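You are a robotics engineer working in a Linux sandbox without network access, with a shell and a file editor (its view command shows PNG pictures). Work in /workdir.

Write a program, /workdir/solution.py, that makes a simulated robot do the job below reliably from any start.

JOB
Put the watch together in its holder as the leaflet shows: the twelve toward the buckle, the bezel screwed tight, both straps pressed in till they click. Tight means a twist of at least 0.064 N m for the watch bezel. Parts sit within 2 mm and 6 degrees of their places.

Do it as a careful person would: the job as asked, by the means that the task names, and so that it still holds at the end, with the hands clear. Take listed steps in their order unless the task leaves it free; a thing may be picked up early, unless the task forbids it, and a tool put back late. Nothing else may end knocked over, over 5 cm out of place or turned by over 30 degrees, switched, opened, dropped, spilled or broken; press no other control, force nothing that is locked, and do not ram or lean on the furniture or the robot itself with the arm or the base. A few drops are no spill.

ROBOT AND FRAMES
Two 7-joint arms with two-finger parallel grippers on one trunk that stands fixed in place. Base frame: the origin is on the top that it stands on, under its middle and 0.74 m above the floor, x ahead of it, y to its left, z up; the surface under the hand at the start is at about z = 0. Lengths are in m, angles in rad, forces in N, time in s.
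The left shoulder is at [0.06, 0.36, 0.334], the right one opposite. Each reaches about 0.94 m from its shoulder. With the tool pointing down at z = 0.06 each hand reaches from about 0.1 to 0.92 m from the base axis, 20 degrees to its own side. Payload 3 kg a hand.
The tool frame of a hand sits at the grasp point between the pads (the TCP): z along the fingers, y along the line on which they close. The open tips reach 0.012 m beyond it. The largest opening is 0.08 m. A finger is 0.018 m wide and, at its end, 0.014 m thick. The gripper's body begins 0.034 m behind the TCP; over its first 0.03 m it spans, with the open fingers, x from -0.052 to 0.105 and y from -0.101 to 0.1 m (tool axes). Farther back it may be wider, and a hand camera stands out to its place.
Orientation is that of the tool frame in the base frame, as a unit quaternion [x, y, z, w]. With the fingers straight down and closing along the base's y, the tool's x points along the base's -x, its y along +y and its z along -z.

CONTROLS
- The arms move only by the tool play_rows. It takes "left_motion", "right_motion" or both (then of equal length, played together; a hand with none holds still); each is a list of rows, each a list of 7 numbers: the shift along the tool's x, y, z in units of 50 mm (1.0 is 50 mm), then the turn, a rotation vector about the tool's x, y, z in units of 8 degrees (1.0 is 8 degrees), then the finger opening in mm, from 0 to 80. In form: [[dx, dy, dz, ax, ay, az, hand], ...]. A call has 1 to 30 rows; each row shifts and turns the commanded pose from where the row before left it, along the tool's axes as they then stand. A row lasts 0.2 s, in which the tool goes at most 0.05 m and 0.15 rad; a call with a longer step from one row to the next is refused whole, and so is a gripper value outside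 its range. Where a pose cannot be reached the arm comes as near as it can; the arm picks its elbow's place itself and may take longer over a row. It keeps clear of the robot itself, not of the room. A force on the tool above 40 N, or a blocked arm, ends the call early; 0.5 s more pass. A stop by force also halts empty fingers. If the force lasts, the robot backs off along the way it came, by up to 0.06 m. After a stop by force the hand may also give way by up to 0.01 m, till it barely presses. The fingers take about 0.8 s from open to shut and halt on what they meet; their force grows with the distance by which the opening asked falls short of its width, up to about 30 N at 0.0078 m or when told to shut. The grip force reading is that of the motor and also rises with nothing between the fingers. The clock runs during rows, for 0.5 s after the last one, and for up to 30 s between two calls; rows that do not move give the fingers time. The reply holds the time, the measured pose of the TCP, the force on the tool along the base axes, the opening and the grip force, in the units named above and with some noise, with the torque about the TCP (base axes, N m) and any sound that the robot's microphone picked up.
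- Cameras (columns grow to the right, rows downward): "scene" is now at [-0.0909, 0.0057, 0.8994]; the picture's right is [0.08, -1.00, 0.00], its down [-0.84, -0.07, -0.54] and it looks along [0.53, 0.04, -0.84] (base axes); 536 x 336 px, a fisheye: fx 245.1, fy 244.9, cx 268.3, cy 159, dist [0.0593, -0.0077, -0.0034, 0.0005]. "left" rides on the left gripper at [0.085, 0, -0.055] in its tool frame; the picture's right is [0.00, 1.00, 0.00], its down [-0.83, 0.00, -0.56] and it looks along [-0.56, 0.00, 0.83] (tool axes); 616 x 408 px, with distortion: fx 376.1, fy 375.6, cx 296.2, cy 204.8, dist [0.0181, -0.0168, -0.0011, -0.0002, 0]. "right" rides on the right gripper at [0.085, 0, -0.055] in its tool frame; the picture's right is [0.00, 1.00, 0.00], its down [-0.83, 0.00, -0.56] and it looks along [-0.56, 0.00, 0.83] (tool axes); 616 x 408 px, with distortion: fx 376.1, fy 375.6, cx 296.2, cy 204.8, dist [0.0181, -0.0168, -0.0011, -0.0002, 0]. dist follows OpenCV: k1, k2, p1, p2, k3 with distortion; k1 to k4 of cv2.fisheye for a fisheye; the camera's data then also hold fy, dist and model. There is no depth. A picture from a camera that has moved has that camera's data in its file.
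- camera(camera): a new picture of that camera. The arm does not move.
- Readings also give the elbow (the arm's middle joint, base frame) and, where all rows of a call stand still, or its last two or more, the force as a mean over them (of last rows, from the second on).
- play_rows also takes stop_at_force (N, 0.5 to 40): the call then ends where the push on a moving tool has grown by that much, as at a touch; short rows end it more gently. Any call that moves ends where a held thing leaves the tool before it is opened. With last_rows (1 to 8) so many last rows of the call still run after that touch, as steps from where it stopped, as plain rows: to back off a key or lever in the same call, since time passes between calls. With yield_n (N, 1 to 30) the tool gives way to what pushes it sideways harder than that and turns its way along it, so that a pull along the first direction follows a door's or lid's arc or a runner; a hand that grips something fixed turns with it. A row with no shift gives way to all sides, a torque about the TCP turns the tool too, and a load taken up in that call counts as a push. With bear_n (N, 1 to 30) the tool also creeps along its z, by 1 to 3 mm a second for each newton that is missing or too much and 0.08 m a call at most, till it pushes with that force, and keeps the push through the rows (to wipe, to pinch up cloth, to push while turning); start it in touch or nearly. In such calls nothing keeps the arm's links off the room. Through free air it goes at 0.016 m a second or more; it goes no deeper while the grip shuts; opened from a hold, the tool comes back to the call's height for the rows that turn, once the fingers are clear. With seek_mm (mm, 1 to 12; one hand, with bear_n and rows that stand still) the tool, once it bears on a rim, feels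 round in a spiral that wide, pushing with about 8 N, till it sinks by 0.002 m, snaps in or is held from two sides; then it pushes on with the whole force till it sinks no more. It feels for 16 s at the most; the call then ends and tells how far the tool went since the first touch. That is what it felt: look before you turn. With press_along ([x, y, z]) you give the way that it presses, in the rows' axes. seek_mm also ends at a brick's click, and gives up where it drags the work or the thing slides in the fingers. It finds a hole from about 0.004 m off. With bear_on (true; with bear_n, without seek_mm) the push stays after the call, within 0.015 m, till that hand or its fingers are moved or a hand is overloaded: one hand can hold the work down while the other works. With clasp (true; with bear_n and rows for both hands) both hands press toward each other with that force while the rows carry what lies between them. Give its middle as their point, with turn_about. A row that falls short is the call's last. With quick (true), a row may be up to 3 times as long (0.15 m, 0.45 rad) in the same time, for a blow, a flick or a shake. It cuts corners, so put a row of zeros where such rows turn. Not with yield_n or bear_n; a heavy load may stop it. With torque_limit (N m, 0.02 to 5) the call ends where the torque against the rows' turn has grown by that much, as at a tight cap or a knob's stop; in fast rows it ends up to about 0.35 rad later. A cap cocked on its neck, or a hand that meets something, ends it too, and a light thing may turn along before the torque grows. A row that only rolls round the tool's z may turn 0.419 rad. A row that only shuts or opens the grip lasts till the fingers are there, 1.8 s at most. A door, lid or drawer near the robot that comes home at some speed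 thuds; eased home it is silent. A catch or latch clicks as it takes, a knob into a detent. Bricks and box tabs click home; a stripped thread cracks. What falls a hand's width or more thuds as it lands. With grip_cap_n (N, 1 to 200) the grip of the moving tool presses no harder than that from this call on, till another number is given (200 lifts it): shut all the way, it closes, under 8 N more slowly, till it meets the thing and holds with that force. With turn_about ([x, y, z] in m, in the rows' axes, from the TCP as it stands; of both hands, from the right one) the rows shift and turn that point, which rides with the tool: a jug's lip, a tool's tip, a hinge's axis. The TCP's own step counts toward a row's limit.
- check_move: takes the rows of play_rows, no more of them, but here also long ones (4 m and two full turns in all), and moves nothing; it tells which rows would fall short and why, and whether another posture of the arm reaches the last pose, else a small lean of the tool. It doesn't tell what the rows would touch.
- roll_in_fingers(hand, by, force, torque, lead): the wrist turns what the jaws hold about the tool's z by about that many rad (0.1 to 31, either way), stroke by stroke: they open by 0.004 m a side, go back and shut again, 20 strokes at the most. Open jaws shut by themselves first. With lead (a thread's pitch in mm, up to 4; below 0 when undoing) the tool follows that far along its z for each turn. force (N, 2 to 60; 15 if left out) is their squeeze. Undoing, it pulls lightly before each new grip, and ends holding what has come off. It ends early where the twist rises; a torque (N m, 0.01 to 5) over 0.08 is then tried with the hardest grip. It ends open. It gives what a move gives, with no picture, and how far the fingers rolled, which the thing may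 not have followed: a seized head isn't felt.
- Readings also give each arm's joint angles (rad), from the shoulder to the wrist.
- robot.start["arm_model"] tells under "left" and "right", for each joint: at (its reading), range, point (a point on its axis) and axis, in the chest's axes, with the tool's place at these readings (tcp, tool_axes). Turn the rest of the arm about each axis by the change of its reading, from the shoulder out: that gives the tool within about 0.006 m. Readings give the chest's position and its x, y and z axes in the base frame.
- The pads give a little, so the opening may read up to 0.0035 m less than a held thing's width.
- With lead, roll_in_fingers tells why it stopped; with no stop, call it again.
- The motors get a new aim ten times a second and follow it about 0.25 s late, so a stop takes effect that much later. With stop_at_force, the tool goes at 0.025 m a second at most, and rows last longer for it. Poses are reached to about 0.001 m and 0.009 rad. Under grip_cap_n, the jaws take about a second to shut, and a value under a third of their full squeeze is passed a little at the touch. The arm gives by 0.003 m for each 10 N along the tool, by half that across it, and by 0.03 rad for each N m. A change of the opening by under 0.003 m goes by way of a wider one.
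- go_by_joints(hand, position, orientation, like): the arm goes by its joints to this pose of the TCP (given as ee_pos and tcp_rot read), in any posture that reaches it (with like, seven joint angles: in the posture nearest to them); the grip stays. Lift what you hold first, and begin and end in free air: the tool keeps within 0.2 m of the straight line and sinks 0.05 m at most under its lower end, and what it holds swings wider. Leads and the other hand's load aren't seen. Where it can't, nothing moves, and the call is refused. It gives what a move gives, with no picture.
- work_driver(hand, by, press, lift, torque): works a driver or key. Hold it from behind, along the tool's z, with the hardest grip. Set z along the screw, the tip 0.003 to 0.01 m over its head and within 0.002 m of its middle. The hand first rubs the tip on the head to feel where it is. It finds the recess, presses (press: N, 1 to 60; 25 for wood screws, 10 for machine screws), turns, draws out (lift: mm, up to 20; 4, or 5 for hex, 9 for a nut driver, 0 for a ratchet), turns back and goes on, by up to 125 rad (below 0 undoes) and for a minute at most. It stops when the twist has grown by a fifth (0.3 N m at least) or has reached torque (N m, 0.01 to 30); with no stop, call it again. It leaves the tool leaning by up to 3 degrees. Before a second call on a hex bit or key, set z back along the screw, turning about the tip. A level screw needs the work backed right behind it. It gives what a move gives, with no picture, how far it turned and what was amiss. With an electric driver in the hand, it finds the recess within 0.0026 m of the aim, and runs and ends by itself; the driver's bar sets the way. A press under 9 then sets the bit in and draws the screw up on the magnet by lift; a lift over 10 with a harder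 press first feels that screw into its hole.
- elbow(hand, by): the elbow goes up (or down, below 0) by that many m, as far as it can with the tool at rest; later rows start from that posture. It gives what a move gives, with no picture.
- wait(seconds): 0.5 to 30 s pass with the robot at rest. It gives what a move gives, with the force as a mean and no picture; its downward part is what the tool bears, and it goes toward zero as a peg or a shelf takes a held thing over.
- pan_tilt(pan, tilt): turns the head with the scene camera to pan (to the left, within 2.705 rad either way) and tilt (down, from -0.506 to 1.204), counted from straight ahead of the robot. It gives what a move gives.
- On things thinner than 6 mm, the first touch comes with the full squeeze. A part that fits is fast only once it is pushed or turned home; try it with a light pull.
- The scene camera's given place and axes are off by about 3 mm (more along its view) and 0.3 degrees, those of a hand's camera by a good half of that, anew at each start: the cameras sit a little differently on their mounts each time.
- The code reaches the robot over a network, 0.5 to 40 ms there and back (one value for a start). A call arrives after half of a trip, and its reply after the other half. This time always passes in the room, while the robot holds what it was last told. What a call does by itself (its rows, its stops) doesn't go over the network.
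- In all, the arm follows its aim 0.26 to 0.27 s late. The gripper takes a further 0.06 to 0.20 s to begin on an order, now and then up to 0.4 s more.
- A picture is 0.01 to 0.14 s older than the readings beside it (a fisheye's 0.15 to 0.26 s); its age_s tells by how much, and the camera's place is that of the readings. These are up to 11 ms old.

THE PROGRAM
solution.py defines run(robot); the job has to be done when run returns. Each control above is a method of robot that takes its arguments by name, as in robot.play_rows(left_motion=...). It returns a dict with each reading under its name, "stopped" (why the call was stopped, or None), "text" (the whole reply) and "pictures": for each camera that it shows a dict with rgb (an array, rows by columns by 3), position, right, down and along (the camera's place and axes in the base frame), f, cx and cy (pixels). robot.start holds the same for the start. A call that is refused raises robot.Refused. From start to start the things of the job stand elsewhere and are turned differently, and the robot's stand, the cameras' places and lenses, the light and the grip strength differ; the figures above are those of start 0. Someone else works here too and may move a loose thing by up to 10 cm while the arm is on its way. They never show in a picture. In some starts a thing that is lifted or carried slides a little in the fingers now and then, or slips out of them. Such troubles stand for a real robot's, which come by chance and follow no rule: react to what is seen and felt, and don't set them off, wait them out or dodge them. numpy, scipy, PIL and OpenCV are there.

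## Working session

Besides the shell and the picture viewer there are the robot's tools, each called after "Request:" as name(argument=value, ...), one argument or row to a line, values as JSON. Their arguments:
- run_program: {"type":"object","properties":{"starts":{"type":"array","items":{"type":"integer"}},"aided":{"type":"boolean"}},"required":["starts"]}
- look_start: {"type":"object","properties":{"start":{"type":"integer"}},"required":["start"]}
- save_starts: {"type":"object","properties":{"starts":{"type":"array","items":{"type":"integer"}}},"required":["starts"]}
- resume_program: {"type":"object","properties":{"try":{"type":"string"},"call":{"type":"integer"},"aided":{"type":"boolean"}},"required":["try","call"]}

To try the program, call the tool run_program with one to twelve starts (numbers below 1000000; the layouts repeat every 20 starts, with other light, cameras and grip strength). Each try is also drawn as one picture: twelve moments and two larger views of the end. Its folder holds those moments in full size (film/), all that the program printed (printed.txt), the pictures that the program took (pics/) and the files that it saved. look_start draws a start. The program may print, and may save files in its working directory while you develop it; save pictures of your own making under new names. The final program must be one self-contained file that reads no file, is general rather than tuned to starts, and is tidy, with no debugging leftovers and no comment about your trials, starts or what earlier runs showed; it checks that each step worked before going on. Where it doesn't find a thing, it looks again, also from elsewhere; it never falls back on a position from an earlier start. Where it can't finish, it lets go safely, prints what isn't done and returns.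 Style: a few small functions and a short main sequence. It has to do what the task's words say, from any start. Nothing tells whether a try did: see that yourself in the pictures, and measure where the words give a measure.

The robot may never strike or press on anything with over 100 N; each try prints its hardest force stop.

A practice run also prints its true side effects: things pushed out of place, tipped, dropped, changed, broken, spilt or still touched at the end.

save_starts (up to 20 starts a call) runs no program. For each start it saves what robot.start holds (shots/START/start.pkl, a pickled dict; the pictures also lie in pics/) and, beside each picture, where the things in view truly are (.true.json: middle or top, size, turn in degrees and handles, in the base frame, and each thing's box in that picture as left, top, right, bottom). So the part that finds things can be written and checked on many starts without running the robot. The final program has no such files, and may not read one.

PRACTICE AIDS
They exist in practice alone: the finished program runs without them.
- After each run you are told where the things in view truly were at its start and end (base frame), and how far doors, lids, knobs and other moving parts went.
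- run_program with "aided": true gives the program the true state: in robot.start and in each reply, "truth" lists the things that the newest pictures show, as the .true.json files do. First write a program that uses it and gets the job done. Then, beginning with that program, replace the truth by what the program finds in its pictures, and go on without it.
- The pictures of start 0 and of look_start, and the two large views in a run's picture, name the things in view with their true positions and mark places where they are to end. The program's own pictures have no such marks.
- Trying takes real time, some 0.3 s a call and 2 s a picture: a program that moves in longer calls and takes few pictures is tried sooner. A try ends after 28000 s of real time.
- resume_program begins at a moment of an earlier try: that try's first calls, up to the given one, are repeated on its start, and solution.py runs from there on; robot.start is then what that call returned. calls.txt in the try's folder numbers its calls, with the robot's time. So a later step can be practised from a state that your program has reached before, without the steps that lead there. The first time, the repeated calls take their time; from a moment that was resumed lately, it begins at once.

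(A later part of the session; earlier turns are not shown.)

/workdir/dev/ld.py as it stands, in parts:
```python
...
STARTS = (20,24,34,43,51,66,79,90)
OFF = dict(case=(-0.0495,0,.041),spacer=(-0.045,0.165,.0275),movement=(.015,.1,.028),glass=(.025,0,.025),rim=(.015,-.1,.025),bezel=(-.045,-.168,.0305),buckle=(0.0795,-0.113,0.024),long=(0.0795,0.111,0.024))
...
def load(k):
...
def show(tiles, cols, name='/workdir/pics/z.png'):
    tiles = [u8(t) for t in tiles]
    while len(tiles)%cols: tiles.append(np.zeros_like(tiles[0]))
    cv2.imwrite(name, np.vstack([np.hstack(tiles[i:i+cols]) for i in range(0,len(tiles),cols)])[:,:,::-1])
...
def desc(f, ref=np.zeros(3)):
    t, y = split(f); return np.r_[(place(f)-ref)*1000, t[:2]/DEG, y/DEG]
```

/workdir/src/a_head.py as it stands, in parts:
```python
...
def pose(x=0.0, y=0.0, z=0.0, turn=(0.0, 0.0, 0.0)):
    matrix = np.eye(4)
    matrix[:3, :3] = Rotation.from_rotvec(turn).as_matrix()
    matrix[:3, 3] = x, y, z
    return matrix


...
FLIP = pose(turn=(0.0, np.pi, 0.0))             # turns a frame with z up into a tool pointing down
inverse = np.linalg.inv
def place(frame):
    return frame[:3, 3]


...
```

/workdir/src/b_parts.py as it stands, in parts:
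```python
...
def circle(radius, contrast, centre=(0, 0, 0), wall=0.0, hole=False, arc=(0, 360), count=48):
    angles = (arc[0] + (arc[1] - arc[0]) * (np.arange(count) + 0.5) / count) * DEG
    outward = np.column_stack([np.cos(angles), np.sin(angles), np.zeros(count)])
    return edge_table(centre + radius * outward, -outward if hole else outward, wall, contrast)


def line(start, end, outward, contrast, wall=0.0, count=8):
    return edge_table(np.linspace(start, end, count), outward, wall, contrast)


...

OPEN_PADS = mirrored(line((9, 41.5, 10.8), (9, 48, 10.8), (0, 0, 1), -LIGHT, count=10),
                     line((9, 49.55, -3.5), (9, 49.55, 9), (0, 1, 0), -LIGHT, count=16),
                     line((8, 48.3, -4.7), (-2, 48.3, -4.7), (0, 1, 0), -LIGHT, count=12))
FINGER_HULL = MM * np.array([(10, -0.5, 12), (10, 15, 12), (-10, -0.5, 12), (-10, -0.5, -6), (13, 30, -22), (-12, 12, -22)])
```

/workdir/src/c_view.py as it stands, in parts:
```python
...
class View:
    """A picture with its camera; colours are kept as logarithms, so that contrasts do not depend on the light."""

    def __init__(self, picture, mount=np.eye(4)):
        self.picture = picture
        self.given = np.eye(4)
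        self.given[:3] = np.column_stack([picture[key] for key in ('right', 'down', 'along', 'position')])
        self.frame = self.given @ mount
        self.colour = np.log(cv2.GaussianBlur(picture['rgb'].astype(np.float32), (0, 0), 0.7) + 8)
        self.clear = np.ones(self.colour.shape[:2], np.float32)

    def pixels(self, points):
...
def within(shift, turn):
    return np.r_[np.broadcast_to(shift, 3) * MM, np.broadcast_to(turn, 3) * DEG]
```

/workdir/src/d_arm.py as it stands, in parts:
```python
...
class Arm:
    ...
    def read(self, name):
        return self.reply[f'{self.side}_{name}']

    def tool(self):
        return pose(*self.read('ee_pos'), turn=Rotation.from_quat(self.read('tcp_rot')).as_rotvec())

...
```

```bash
cd /workdir && cat src/d_arm.py dev/ld.py && cat solution.py | tail -90
```

```text
# ---------------------------------------------------------------- the arms

class Arm:
    def __init__(self, robot, side):
        self.robot, self.side = robot, side
        self.sign = 1 if side == 'right' else -1
        self.shoulder = np.array([0.06, -0.36 * self.sign])
        self.reply = robot.start
        self.width = 80.0
        self.mount = np.eye(4)

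    def read(self, name):
        return self.reply[f'{self.side}_{name}']

    def tool(self):
        return pose(*self.read('ee_pos'), turn=Rotation.from_quat(self.read('tcp_rot')).as_rotvec())

    def bearing(self, point):
        dx, dy = point[:2] - self.shoulder
        return np.arctan2(dy, dx)

    def state(self, tool):
        """Place, tilt and yaw of a tool pose, the yaw counted within the travel of the wrist."""
        tilt, yaw = split(tool @ FLIP)
        middle = self.sign * 125 * DEG
        return np.r_[place(tool), tilt, middle + wrap(yaw - middle)]

    def rows(self, goals, step, turn=0.12):
        rows, here = [], self.tool()
        for goal in goals:
            start, end = self.state(here), self.state(goal)
            change = end - start
            count = max(np.linalg.norm(change[:3]) / step, np.linalg.norm(change[3:]) / turn, 1)
            for state in np.linspace(start, end, int(np.ceil(count)) + 1)[1:]:
                there = tool_at(state[:3], state[6], state[3:6])
                move = inverse(here) @ there
                roll = Rotation.from_matrix(move[:3, :3]).as_rotvec()
                rows.append(np.r_[place(move) / (50 * MM), roll / (8 * DEG), self.width].tolist())
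                here = there
        return rows

    def reaches(self, *goals):
        rows = self.rows(goals, step=0.15, turn=0.6)
        return 'every row is in reach' in self.robot.check_move(**{f'{self.side}_motion': rows})['text']

    def play(self, rows, rest=1, **options):
        """Plays the rows and some still ones; tells why they were stopped, if they were."""
        rows = rows + [[0.0] * 6 + [self.width]] * rest
        for first in range(0, len(rows), 30):
            self.reply = self.robot.play_rows(**{f'{self.side}_motion': rows[first:first + 30]}, **options)
            if self.reply['stopped']:
                break
        return self.reply['stopped']

    def move(self, *goals, step=0.04):
        stopped = self.play(self.rows(goals, step))
        if stopped or np.linalg.norm(place(self.tool()) - place(goals[-1])) > 12 * MM:
            raise Trouble(f'the {self.side} hand did not get where it should ({stopped})')

    def feel(self, goal, force=3.0):
        """Goes slowly to the goal; tells whether something was touched on the way."""
        return bool(self.play(self.rows([goal], 3 * MM), stop_at_force=force))

    def settle(self, goal, within, tries=12):
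        """Small corrections till the TCP is within so much of the goal along each axis."""
        for _ in range(tries):
            error = place(goal) - place(self.tool())
            off = np.abs(error) > within
            if not off.any():
                break
            shift = off * np.sign(error) * np.maximum(0.7 * np.abs(error), 0.3 * MM)
            self.move(pose(*shift) @ self.tool())

    def grip(self, width, rest=1, **options):
        self.width = width
        self.play([], rest, **options)

    def swing(self, tool, like):
        self.reply = self.robot.go_by_joints(
            hand=self.side, position=place(tool).tolist(),
            orientation=Rotation.from_matrix(tool[:3, :3]).as_quat().tolist(), like=[float(q) for q in like])
        if self.reply['stopped']:
            raise Trouble(f'the {self.side} arm was stopped ({self.reply["stopped"]})')

    def park(self, facing=None):
        """Up and out of the way, with the narrow side of the shoulder toward the given point."""
        if self.tool()[2, 3] < 0.33:
            self.move(at_height(self.tool(), 0.36))
        turn = 0.0 if facing is None else self.sign * self.bearing(facing)
        self.swing(tool_at((0.40, -0.42 * self.sign, 0.58), 0.0), [turn, -0.6, -turn, 2.0, 0.0, 1.7, 0.0])

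    def come(self, point):
        """From the parking place to high above the point."""
        turn = self.sign * self.bearing(point)
        self.swing(tool_at((*point[:2], 0.34), self.sign * 90 * DEG), [turn, -0.2, 0.0, 2.3, 0.0, 1.0, turn - 90 * DEG])
import sys, pickle, glob, time
exec(''.join(open(f'/workdir/src/{n}.py').read() for n in ('a_head','b_parts','c_view')))
np.set_printoptions(suppress=True, linewidth=200, precision=2)
STARTS = (20,24,34,43,51,66,79,90)
OFF = dict(case=(-0.0495,0,.041),spacer=(-0.045,0.165,.0275),movement=(.015,.1,.028),glass=(.025,0,.025),rim=(.015,-.1,.025),bezel=(-.045,-.168,.0305),buckle=(0.0795,-0.113,0.024),long=(0.0795,0.111,0.024))
def calib(s):
    v = View(s['pic'])
    seen, sc = fit(OPEN_PADS, [v], s['tool'], within(2.5, 0.2), rounds=40)
    return inverse(v.given) @ s['tool'] @ inverse(seen) @ v.given, sc
def load(k):
    S = pickle.load(open(f'/workdir/runs/022_start{k}/data.pkl','rb'))
    mv=[t for t in [x for x in S if x['tag']=='survey'][0]['truth'] if t['name']=='watch movement'][0]['centre']
    B=np.array([round((mv[0]-0.0155)/0.0125)*0.0125,mv[1]-0.1,0])
    M = {s['side']: calib(s)[0] for s in S if s['tag']=='start'}
    for s in S:
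        if s['side']!='scene':
            s['view'] = View(s['pic'], M[s['side']]); s['view'].hide_fingers(s['tool'], s['opening'])
    return S, B
def u8(a): return np.clip(np.nan_to_num(a),0,255).astype(np.uint8)
def show(tiles, cols, name='/workdir/pics/z.png'):
    tiles = [u8(t) for t in tiles]
    while len(tiles)%cols: tiles.append(np.zeros_like(tiles[0]))
    cv2.imwrite(name, np.vstack([np.hstack(tiles[i:i+cols]) for i in range(0,len(tiles),cols)])[:,:,::-1])
def top(v, frame, half, res):
    hx, hy = np.broadcast_to(half, 2)
    X, Y = np.meshgrid(np.arange(-hx, hx+res/2, res), -np.arange(-hy, hy+res/2, res))
    P = np.stack([X,Y,0*X],-1) @ frame[:3,:3].T + place(frame)
    return cv2.remap(v.picture['rgb'], v.pixels(P), None, cv2.INTER_CUBIC)
def draw(v, edges, frame, half=100, zoom=1.5):
    cam = place(inverse(frame) @ v.frame); P = edges[:,:3]-np.outer((np.sum((cam-edges[:,:3])*edges[:,3:6],1)>0)*edges[:,6], UP)
    uv = v.pixels(P @ frame[:3,:3].T + place(frame)); c = (uv.max(0)+uv.min(0))/2
    A = np.array([[zoom,0,half*zoom-zoom*c[0]],[0,zoom,half*zoom-zoom*c[1]]])
    im = cv2.warpAffine(v.picture['rgb']*(0.6+0.4*v.clear[...,None]), A, (int(2*half*zoom),)*2, flags=cv2.INTER_CUBIC); im = u8(im*1.2).copy()
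    for q in uv: cv2.circle(im, tuple(np.round((A@[*q,1])*16).astype(int)), 12, (0,255,255), -1, cv2.LINE_AA, 4)
    return im
def desc(f, ref=np.zeros(3)):
    t, y = split(f); return np.r_[(place(f)-ref)*1000, t[:2]/DEG, y/DEG]

    def reaches(self, *goals):
        rows = self.rows(goals, step=0.15, turn=0.6)
        return 'every row is in reach' in self.robot.check_move(**{f'{self.side}_motion': rows})['text']

    def play(self, rows, rest=1, **options):
        """Plays the rows and some still ones; tells why they were stopped, if they were."""
        rows = rows + [[0.0] * 6 + [self.width]] * rest
        for first in range(0, len(rows), 30):
            self.reply = self.robot.play_rows(**{f'{self.side}_motion': rows[first:first + 30]}, **options)
            if self.reply['stopped']:
                break
        return self.reply['stopped']

    def move(self, *goals, step=0.04):
        stopped = self.play(self.rows(goals, step))
        if stopped or np.linalg.norm(place(self.tool()) - place(goals[-1])) > 12 * MM:
            raise Trouble(f'the {self.side} hand did not get where it should ({stopped})')

    def feel(self, goal, force=3.0):
        """Goes slowly to the goal; tells whether something was touched on the way."""
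        return bool(self.play(self.rows([goal], 3 * MM), stop_at_force=force))

    def settle(self, goal, within, tries=12):
        """Small corrections till the TCP is within so much of the goal along each axis."""
        for _ in range(tries):
            error = place(goal) - place(self.tool())
            off = np.abs(error) > within
            if not off.any():
                break
            shift = off * np.sign(error) * np.maximum(0.7 * np.abs(error), 0.3 * MM)
            self.move(pose(*shift) @ self.tool())

    def grip(self, width, rest=1, **options):
        self.width = width
        self.play([], rest, **options)

    def swing(self, tool, like):
        self.reply = self.robot.go_by_joints(
            hand=self.side, position=place(tool).tolist(),
            orientation=Rotation.from_matrix(tool[:3, :3]).as_quat().tolist(), like=[float(q) for q in like])
        if self.reply['stopped']:
            raise Trouble(f'the {self.side} arm was stopped ({self.reply["stopped"]})')

    def park(self, facing=None):
        """Up and out of the way, with the narrow side of the shoulder toward the given point."""
        if self.tool()[2, 3] < 0.33:
            self.move(at_height(self.tool(), 0.36))
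        turn = 0.0 if facing is None else self.sign * self.bearing(facing)
        self.swing(tool_at((0.40, -0.42 * self.sign, 0.58), 0.0), [turn, -0.6, -turn, 2.0, 0.0, 1.7, 0.0])

    def come(self, point):
        """From the parking place to high above the point."""
        turn = self.sign * self.bearing(point)
        self.swing(tool_at((*point[:2], 0.34), self.sign * 90 * DEG), [turn, -0.2, 0.0, 2.3, 0.0, 1.0, turn - 90 * DEG])

def run(robot):
    import pickle
    S = []
    def look(A, tag):
        r = robot.camera(camera=A.side)
        S.append(dict(pic=r['pictures'][A.side], side=A.side, tag=tag, tool=A.tool(), opening=A.read('opening'), truth=r.get('truth')))
    L, R = Arm(robot, 'left'), Arm(robot, 'right')
    for A in (L, R):
        S.append(dict(pic=robot.start['pictures'][A.side], side=A.side, tag='start', tool=A.tool(), opening=A.read('opening'), truth=None))
        A.park()
    robot.pan_tilt(pan=0.15, tilt=1.15)
    r = robot.camera(camera='scene')
    S.append(dict(pic=r['pictures']['scene'], side='scene', tag='scene', truth=r['truth']))
    mv = [t for t in r['truth']+robot.start['truth'] if t['name'] == 'watch movement'][0]['centre']
    B = np.array([mv[0]-0.0155, mv[1]-0.1, 0]); print(B)
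    L.park(B+[-0.045,0.165,0])
    R.come(B+[0.06,0,0])
    for dy in (-0.06, 0.06):
        R.move(tool_at(B+[0.06,dy,0.25], np.pi)); look(R, 'survey')
    for name, dx, dy, yaw in (('case',-0.0495,0,90),('spacer',-0.045,0.165,135),('movement',0.015,0.1,90),('long',0.0795,0.1,90),('glass',0.025,0,90),('rim',0.015,-0.1,90),('buckle',0.0795,-0.1,90),('bezel',-0.045,-0.168,-90)):
        A = R
        if name == 'bezel':
            if B[1] < 0.06:
                R.park(B+[dx,dy,0]); L.come(B+[0.06,0,0]); A = L
                for d in (-0.06, 0.06):
                    L.move(tool_at(B+[0.06,d,0.25], np.pi)); look(L, 'survey')
            else: yaw = 90
        n = 0
        for ox, oy in ((-0.02,0.04),(-0.02,-0.04),(0.02,0.04),(0.02,-0.04),(0.04,0)):
            g = tool_at(B+[dx,dy,0.11], yaw*DEG) @ pose(ox, oy, 0)
            if n < 2 and A.reaches(g):
                A.move(g); look(A, name); n += 1; print(name, ox, oy)
    A.park()
    pickle.dump(S, open('data.pkl','wb'))
```

View /workdir/start0/pics/000_scene.png

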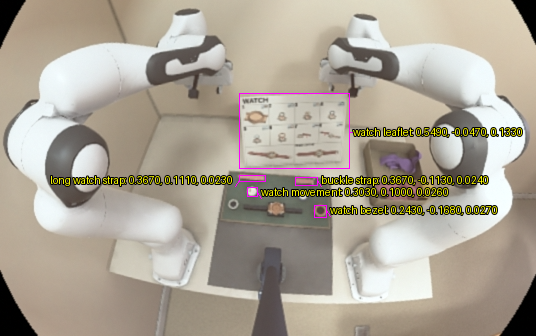

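```bash
cd /workdir && cat dev/t5.py dev/t6.py dev/t7.py && cat > dev/t8.py <<'E'
from ld import *
S,B=load(20)
for s in S: print(s['tag'], s['side'], None if 'tool' not in s else desc(s['tool']@FLIP,B))
for t in S[3]['truth']: print(t)
show([s['pic']['rgb'] for s in S if s['side']!='scene'][2:14],3)
E
cd dev && python t8.py
```

```text
import sys; sys.path.insert(0,'dev')
from geo import *
T=[]
for k in (20,24,34,43):
    S = pickle.load(open(f'runs/022_start{k}/data.pkl','rb'))
    for tag in ('case','spacer','movement','glass','rim','bezel'):
        s=[s for s in S if s['tag']==tag][0]
        mv=[t for t in [x for x in S if x['tag']=='survey'][0]['truth'] if t['name']=='watch movement'][0]['centre']
        B=np.array([mv[0]-0.0155,mv[1]-0.1,0])
        off=dict(case=(-0.0495,0,.035),spacer=(-0.045,0.165,.025),movement=(.015,.1,.025),glass=(.025,0,.025),rim=(.015,-.1,.025),bezel=(-.045,-.168,.025))[tag]
        u,v=View(s['pic']).px(B+off).astype(int)
        im=np.pad(s['pic']['rgb'],((100,100),(100,100),(0,0)))
        T.append(im[v:v+200,u:u+200])
show(T,6)
import sys; sys.path.insert(0,'dev')
from geo import *
s = pickle.load(open('shots/0/start.pkl','rb'))
fix = np.load('dev/fix0R.npy'); print(fix)
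v = View(s['pictures']['right'], fix)
R = Rot.from_quat(s['right_tcp_rot']); p = np.array(s['right_ee_pos'])
T=[]
res=0.0001
for sg in (-1,1):
    Y,Z = np.meshgrid(sg*np.arange(0.035,0.06,res), np.arange(0.018,-0.022,-res))
    im = v.sample(p+R.apply(np.stack([np.full_like(Y,0.009),Y,Z],-1).reshape(-1,3)).reshape(*Y.shape,3))
    im=u8(im*1.3).copy()
    for k in range(0,400,10): cv2.line(im,(0,k),(8 if (k-180)%50==0 else 3,k),(255,0,0)); cv2.line(im,(k,0),(k,8 if k%50==0 else 3),(255,0,0))
    T.append(im)
for sg in (-1,1):
    Y,X = np.meshgrid(sg*np.arange(0.035,0.06,res), np.arange(0.018,-0.022,-res))
    im = v.sample(p+R.apply(np.stack([X,Y,np.full_like(Y,-0.007)],-1).reshape(-1,3)).reshape(*Y.shape,3))
    im=u8(im*1.3).copy()
    for k in range(0,400,10): cv2.line(im,(0,k),(8 if (k-180)%50==0 else 3,k),(255,0,0)); cv2.line(im,(k,0),(k,8 if k%50==0 else 3),(255,0,0))
    T.append(im)
show([t[:400,:250] for t in T],4)
print(s['pictures']['right']['position'], s['pictures']['right']['along'], s['right_ee_pos'], s['right_tcp_rot'])
exec(open('/workdir/dev/ld.py').read())
for k in STARTS[:3]:
    S = pickle.load(open(f'/workdir/runs/022_start{k}/data.pkl','rb'))
    for side in ('right',):
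        L = [s for s in S if s['side']==side][:9]
        for s in L:
            v = View(s['pic']); g = inverse(s['tool'])@v.given
            m, sc = calib(s); c = g@m
            print(k, side, s['tag'].ljust(8), int(split(s['tool']@FLIP)[1]/DEG), 'given', place(g)*1000, Rotation.from_matrix(g[:3,:3]).as_euler('xyz', True), 'fitted', place(c)*1000, Rotation.from_matrix(c[:3,:3]).as_euler('xyz', True))
start left [190.5 260.5 356.2   0.   -0.    0. ]
start right [ 308.4 -212.9  312.6    0.    -0.     0. ]
scene scene None
survey right [ 60.7  -58.9  249.7    0.34  -0.11 179.89]
survey right [  60.4    60.7   249.4     0.      0.   -179.66]
case right [-89.7   17.   111.1   -0.24  -0.08  89.68]
case right [ -9.2   22.6  109.9    0.32   0.16  89.92]
spacer right [-89.5  150.9  108.6   -0.17   0.19 135.08]
spacer right [-30.9  206.1  109.4   -0.13  -0.32 135.08]
movement right [-23.8  120.9  110.4    0.32  -0.16  89.92]
movement right [ 53.6  119.8  108.4    0.08   0.41  90.32]
long right [ 39.6  119.8  109.6   -0.    -0.16  89.68]
long right [121.   120.1  111.9   -0.24   0.08  90.16]
glass right [-16.3   21.3  109.2   -0.08  -0.24  90.  ]
glass right [ 67.6   18.8  110.5   -0.08   0.08  90.16]
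rim right [-28.3  -81.2  108.5    0.24   0.08  89.68]
rim right [ 56.9  -77.4  111.9    0.08   0.24  90.16]
buckle right [ 39.   -81.2  110.5   -0.24  -0.41  90.16]
buckle right [118.7  -79.5  109.7    0.08   0.24  89.84]
survey left [ 59.4  -60.3  251.1   -0.23   0.23 180.  ]
survey left [  57.8    59.6   250.2    -0.34    0.23 -179.89]
bezel left [  -0.9  -187.2   104.4     0.24   -0.08  -89.92]
bezel left [ -87.1  -187.4   112.9     0.08   -0.08  -89.92]
{'name': 'movement spacer ring', 'centre': [0.243, 0.165, 0.025], 'size': [0.036, 0.036, 0.004], 'yaw': -90.0, 'tilt': 0, 'foot_top_z': [0.023, 0.028]}
{'name': 'watch movement', 'centre': [0.303, 0.1, 0.026], 'size': [0.036, 0.036, 0.005], 'yaw': -115.0, 'tilt': 0, 'foot_top_z': [0.023, 0.028]}
{'name': 'dial rim', 'centre': [0.303, -0.1, 0.024], 'size': [0.036, 0.036, 0.002], 'yaw': -90.0, 'tilt': 0, 'foot_top_z': [0.023, 0.025]}
{'name': 'watch glass', 'centre': [0.313, 0.0, 0.024], 'size': [0.036, 0.036, 0.002], 'yaw': -90.0, 'tilt': 0, 'foot_top_z': [0.023, 0.025]}
{'name': 'watch bezel', 'centre': [0.243, -0.168, 0.027], 'size': [0.048, 0.048, 0.008], 'yaw': -90.0, 'tilt': 0, 'foot_top_z': [0.023, 0.03]}
{'name': 'buckle strap', 'centre': [0.367, -0.113, 0.024], 'size': [0.09, 0.025, 0.006], 'yaw': -90.0, 'tilt': 0, 'foot_top_z': [0.021, 0.027]}
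{'name': 'long watch strap', 'centre': [0.367, 0.111, 0.023], 'size': [0.107, 0.022, 0.005], 'yaw': -90.0, 'tilt': 0, 'foot_top_z': [0.021, 0.026]}
{'name': 'open watch case', 'centre': [0.236, 0.0, 0.035], 'size': [0.061, 0.05, 0.012], 'yaw': -90.0, 'tilt': 0, 'foot_top_z': [0.029, 0.041]}
{'name': 'watch leaflet', 'centre': [0.549, -0.047, 0.133], 'size': [0.42, 0.193, 0.265], 'yaw': -81.0, 'tilt': 0, 'foot_top_z': [0.0, 0.265]}
{'name': 'watch board', 'centre': [0.288, 0.0, 0.018], 'size': [0.42, 0.22, 0.035], 'yaw': -90.0, 'tilt': 0, 'foot_top_z': [0.0, 0.035]}
```

View /workdir/pics/z.png

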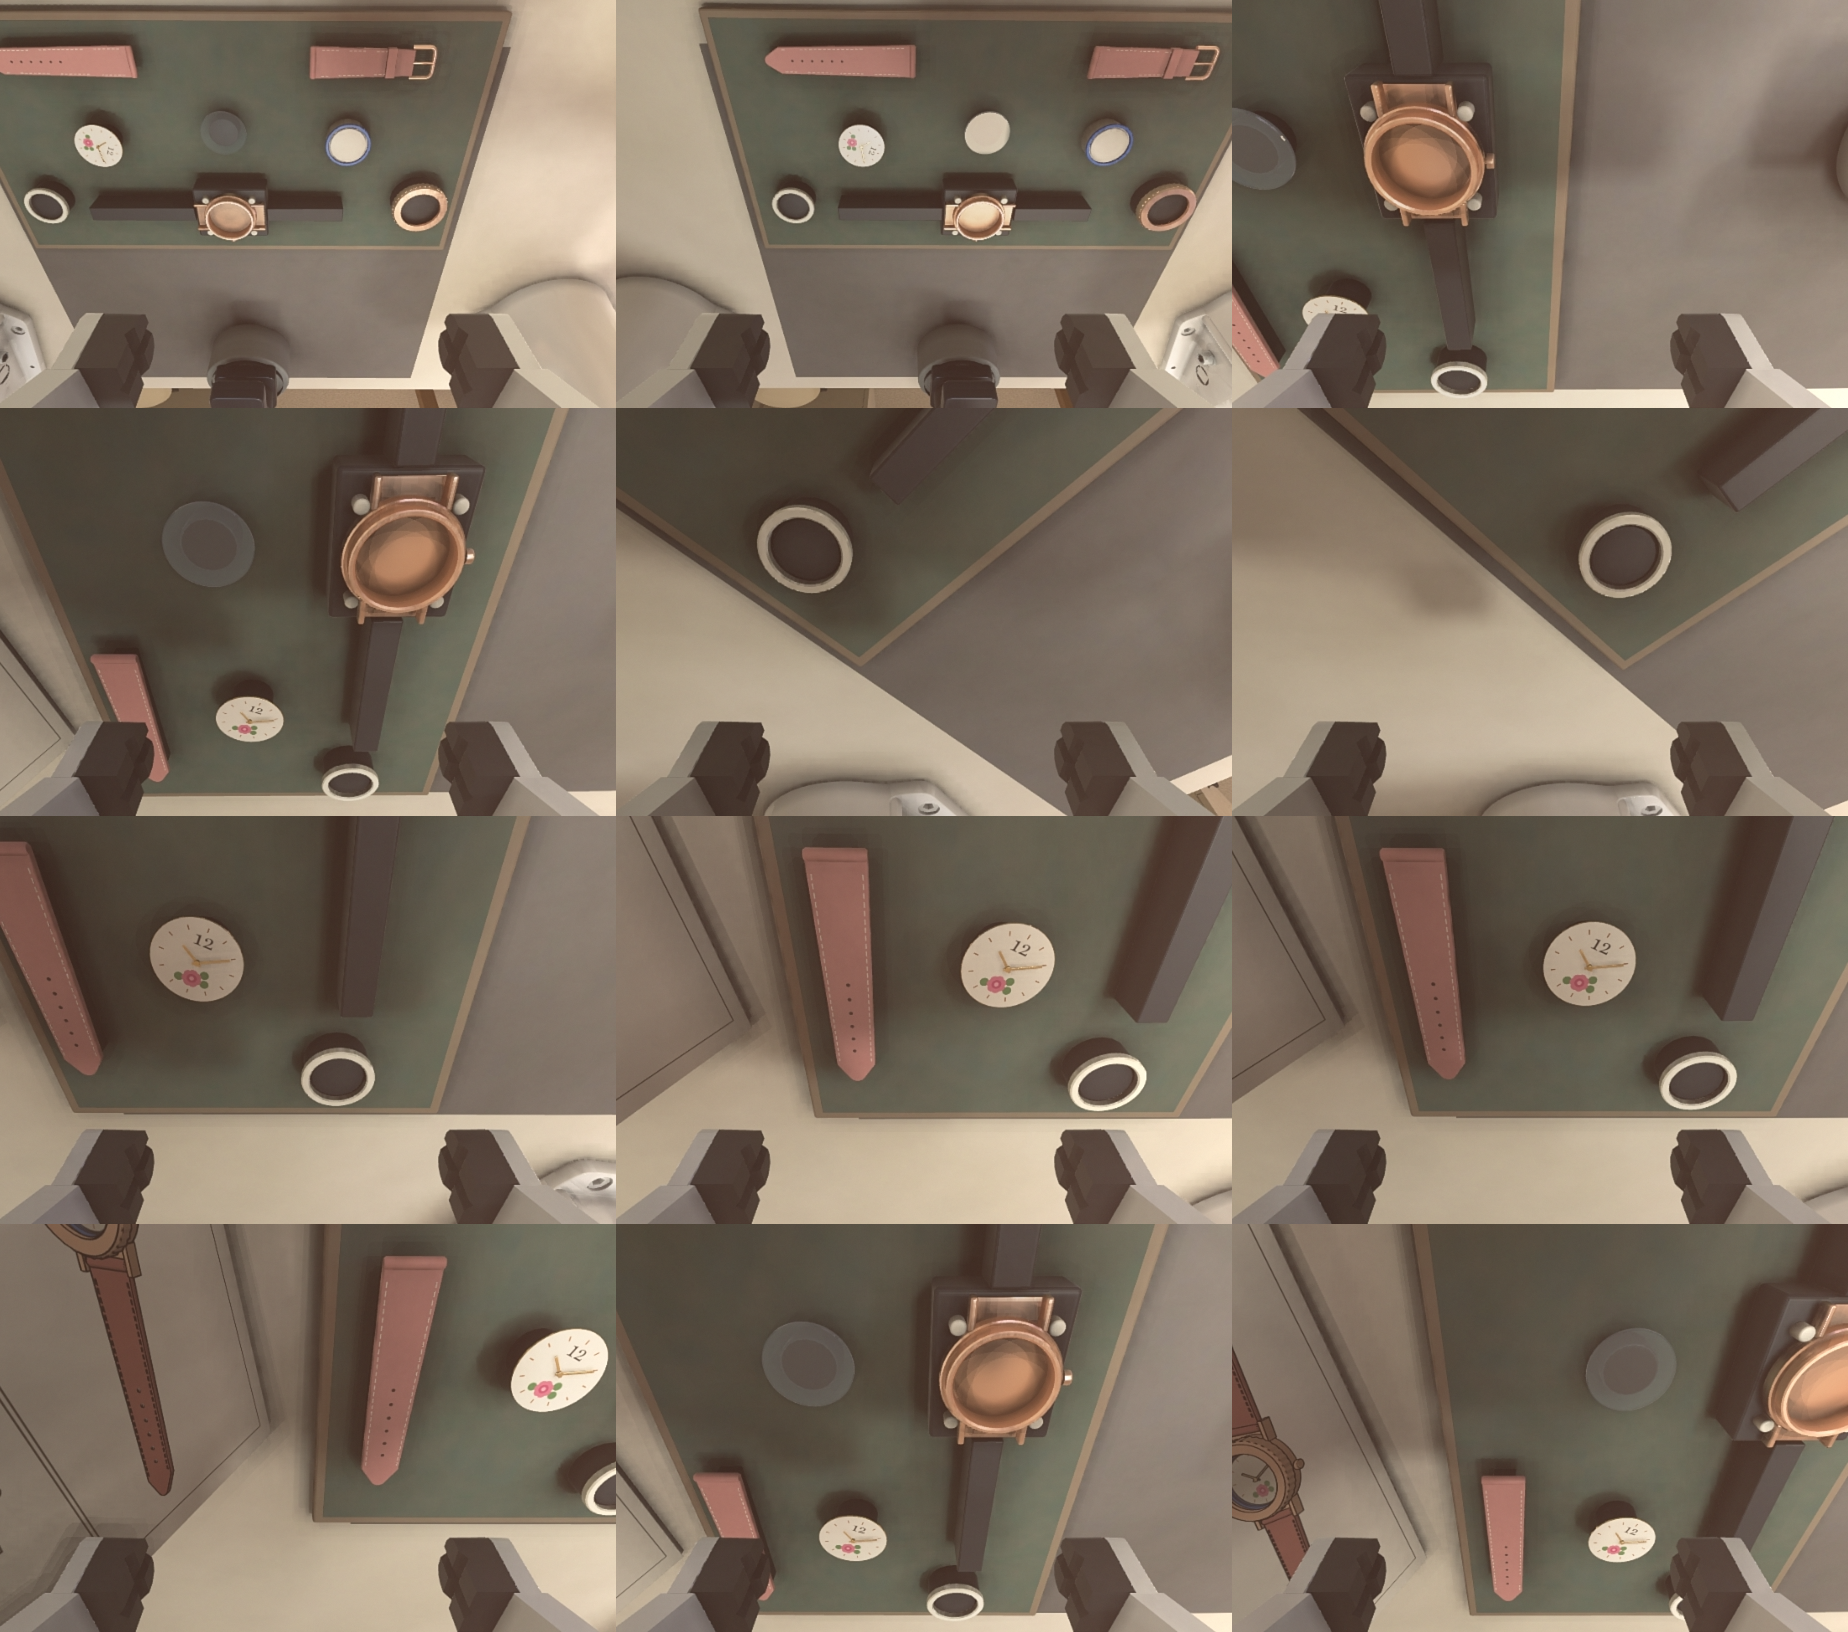

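```bash
cd /workdir/dev && cat > t9.py <<'E'
from ld import *
MOV = circle(18, LIGHT); SP = np.vstack([circle(18,LIGHT), circle(14,LIGHT,hole=True)])
for k in STARTS:
    S,B = load(k)
    st = [s for s in S if s['tag']=='start' and s['side']=='right'][0]
    v = View(st['pic']); seen, sc = fit(OPEN_PADS, [v], st['tool'], within(2.5, 0.2), rounds=40)
    camtool = inverse(seen) @ v.given
    print(k, 'cam in tool', place(camtool)*1000, 'given-tool@nominal (base)', (place(v.given)-place(st['tool']@pose(.085,0,-.055)))*1000)
    for tag, E in (('movement',MOV),('spacer',SP)):
        L=[s for s in S if s['tag']==tag]
        out=[]
        for mode in 'ABC':
            V=[]
            for s in L:
                w=View(s['pic'])
                if mode=='A': w=s['view']
                if mode=='B': w.frame = s['tool']@camtool
                V.append(w)
            ref=B+OFF[tag]
            f,sc=fit(E,V,pose(*ref),within((3,3,3),(0,0,0)))
            out.append(desc(f,ref)[:3])
        print('   ',tag.ljust(9),*out)
E
python t9.py
```

```text
20 cam in tool [ 86.36   0.08 -53.31] given-tool@nominal (base) [-1.  -0.3 -0.3]
    movement  [-0.39  0.08 -0.17] [ 0.64 -0.56 -0.06] [0.08 0.46 1.18]
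    spacer    [-0.26 -0.29 -1.37] [ 1.07 -0.39 -1.17] [-0.19  0.31  0.02]
24 cam in tool [ 87.2    1.57 -56.84] given-tool@nominal (base) [0.4 0.1 0. ]
    movement  [ 1.03 -1.23  0.15] [ 0.43 -1.11  0.03] [ 2.48  1.36 -1.65]
    spacer    [ 2.19 -0.63 -1.41] [ 1.28 -0.84 -1.05] [ 1.38  2.22 -3.21]
34 cam in tool [ 85.96  -0.82 -55.65] given-tool@nominal (base) [ 0.7  0.1 -0.1]
    movement  [ 1.38 -1.22 -0.2 ] [ 0.49 -0.59 -0.6 ] [ 0.33  0.43 -0.89]
    spacer    [ 2.18 -0.67 -1.36] [ 0.91 -0.5  -1.33] [ 0.22 -0.19 -2.11]
43 cam in tool [ 84.69  -0.84 -51.92] given-tool@nominal (base) [-0.2  0.7 -0.3]
    movement  [1.14 0.37 0.3 ] [ 0.72 -0.58 -0.06] [-0.3  -0.13  3.03]
    spacer    [ 1.16  1.04 -1.11] [ 0.98 -0.54 -0.63] [ 0.49 -0.31  1.59]
51 cam in tool [ 86.75   0.73 -56.15] given-tool@nominal (base) [-0.2  0.3 -0.2]
    movement  [ 0.7   0.27 -0.54] [ 0.7  -0.77 -0.26] [ 1.29  1.83 -1.85]
    spacer    [ 0.77  0.58 -1.25] [ 0.97 -0.66 -0.88] [ 0.08  2.12 -2.53]
66 cam in tool [ 85.49   0.95 -54.37] given-tool@nominal (base) [ 0.6  0.2 -0.1]
    movement  [ 1.47 -1.16 -0.31] [ 0.51 -0.9  -0.  ] [ 2.1  -0.1   0.31]
    spacer    [ 2.43 -0.74 -1.17] [ 0.93 -0.65 -1.52] [ 2.09  0.45 -0.6 ]
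79 cam in tool [ 86.6    0.63 -55.81] given-tool@nominal (base) [-0.9 -0.3  0. ]
    movement  [-0.43 -0.37 -0.16] [ 0.45 -0.82  0.35] [ 0.54  0.36 -0.91]
    spacer    [-0.4  -0.35 -1.48] [ 0.82 -0.51 -1.45] [-0.25  0.86 -2.25]
90 cam in tool [ 84.89   1.97 -53.06] given-tool@nominal (base) [-0.6  0.8 -0.3]
    movement  [1.18 0.34 0.02] [ 0.52 -0.93  0.52] [ 2.27 -0.3   1.63]
    spacer    [ 0.96  1.02 -1.47] [ 0.64 -0.2  -1.8 ] [2.19 1.33 0.16]
```

```bash
cd /workdir && python - <<'E'
import re
s=open('src/b_parts.py').read()
s=s.replace("""line((9, 41.5, 10.8), (9, 48, 10.8)""","""line((8.2, 41.5, 10.8), (8.2, 48, 10.8)""").replace("line((9, 49.55, -3.5), (9, 49.55, 9)","line((8.2, 49.55, -3.5), (8.2, 49.55, 9)").replace("line((8, 48.3, -4.7), (-2, 48.3, -4.7)","line((7.2, 48.3, -4.7), (-2.8, 48.3, -4.7)")
open('src/b_parts.py','w').write(s)
s=open('src/c_view.py').read()
s=s.replace("""    def __init__(self, picture, mount=np.eye(4)):
        self.picture = picture
        self.given = np.eye(4)
        self.given[:3] = np.column_stack([picture[key] for key in ('right', 'down', 'along', 'position')])
        self.frame = self.given @ mount
""","""    def __init__(self, picture):
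        self.picture = picture
        self.frame = np.eye(4)
        self.frame[:3] = np.column_stack([picture[key] for key in ('right', 'down', 'along', 'position')])
""")
open('src/c_view.py','w').write(s)
s=open('dev/ld.py').read()
s=s.replace("return inverse(v.given) @ s['tool'] @ inverse(seen) @ v.given, sc","return inverse(seen) @ v.frame, sc")
s=s.replace("s['view'] = View(s['pic'], M[s['side']]);","s['view'] = View(s['pic']); s['view'].frame = s['tool'] @ M[s['side']];")
s=s.replace("round((mv[0]-0.0155)/0.0125)*0.0125,","round((mv[0]-0.0155)/0.0125)*0.0125+0.0005,")
open('dev/ld.py','w').write(s)
E
cd dev && cat > t8.py <<'E'
from ld import *
T=[]
for k in (20,24,34,43):
    S,B=load(k)
    for s in [s for s in S if s['tag']=='case']+[s for s in S if s['tag']=='survey'][:1]:
        u,v=s['view'].pixels((B+OFF['case'])[None])[0]
        h=100 if s['tag']=='case' else 50
        z=500/2/h
        T.append(cv2.warpAffine(s['pic']['rgb'],np.array([[z,0,250-z*u],[0,z,250-z*v]]),(500,500),flags=cv2.INTER_CUBIC))
show(T,3)
E
python t8.py
```

```text
(no output)
```

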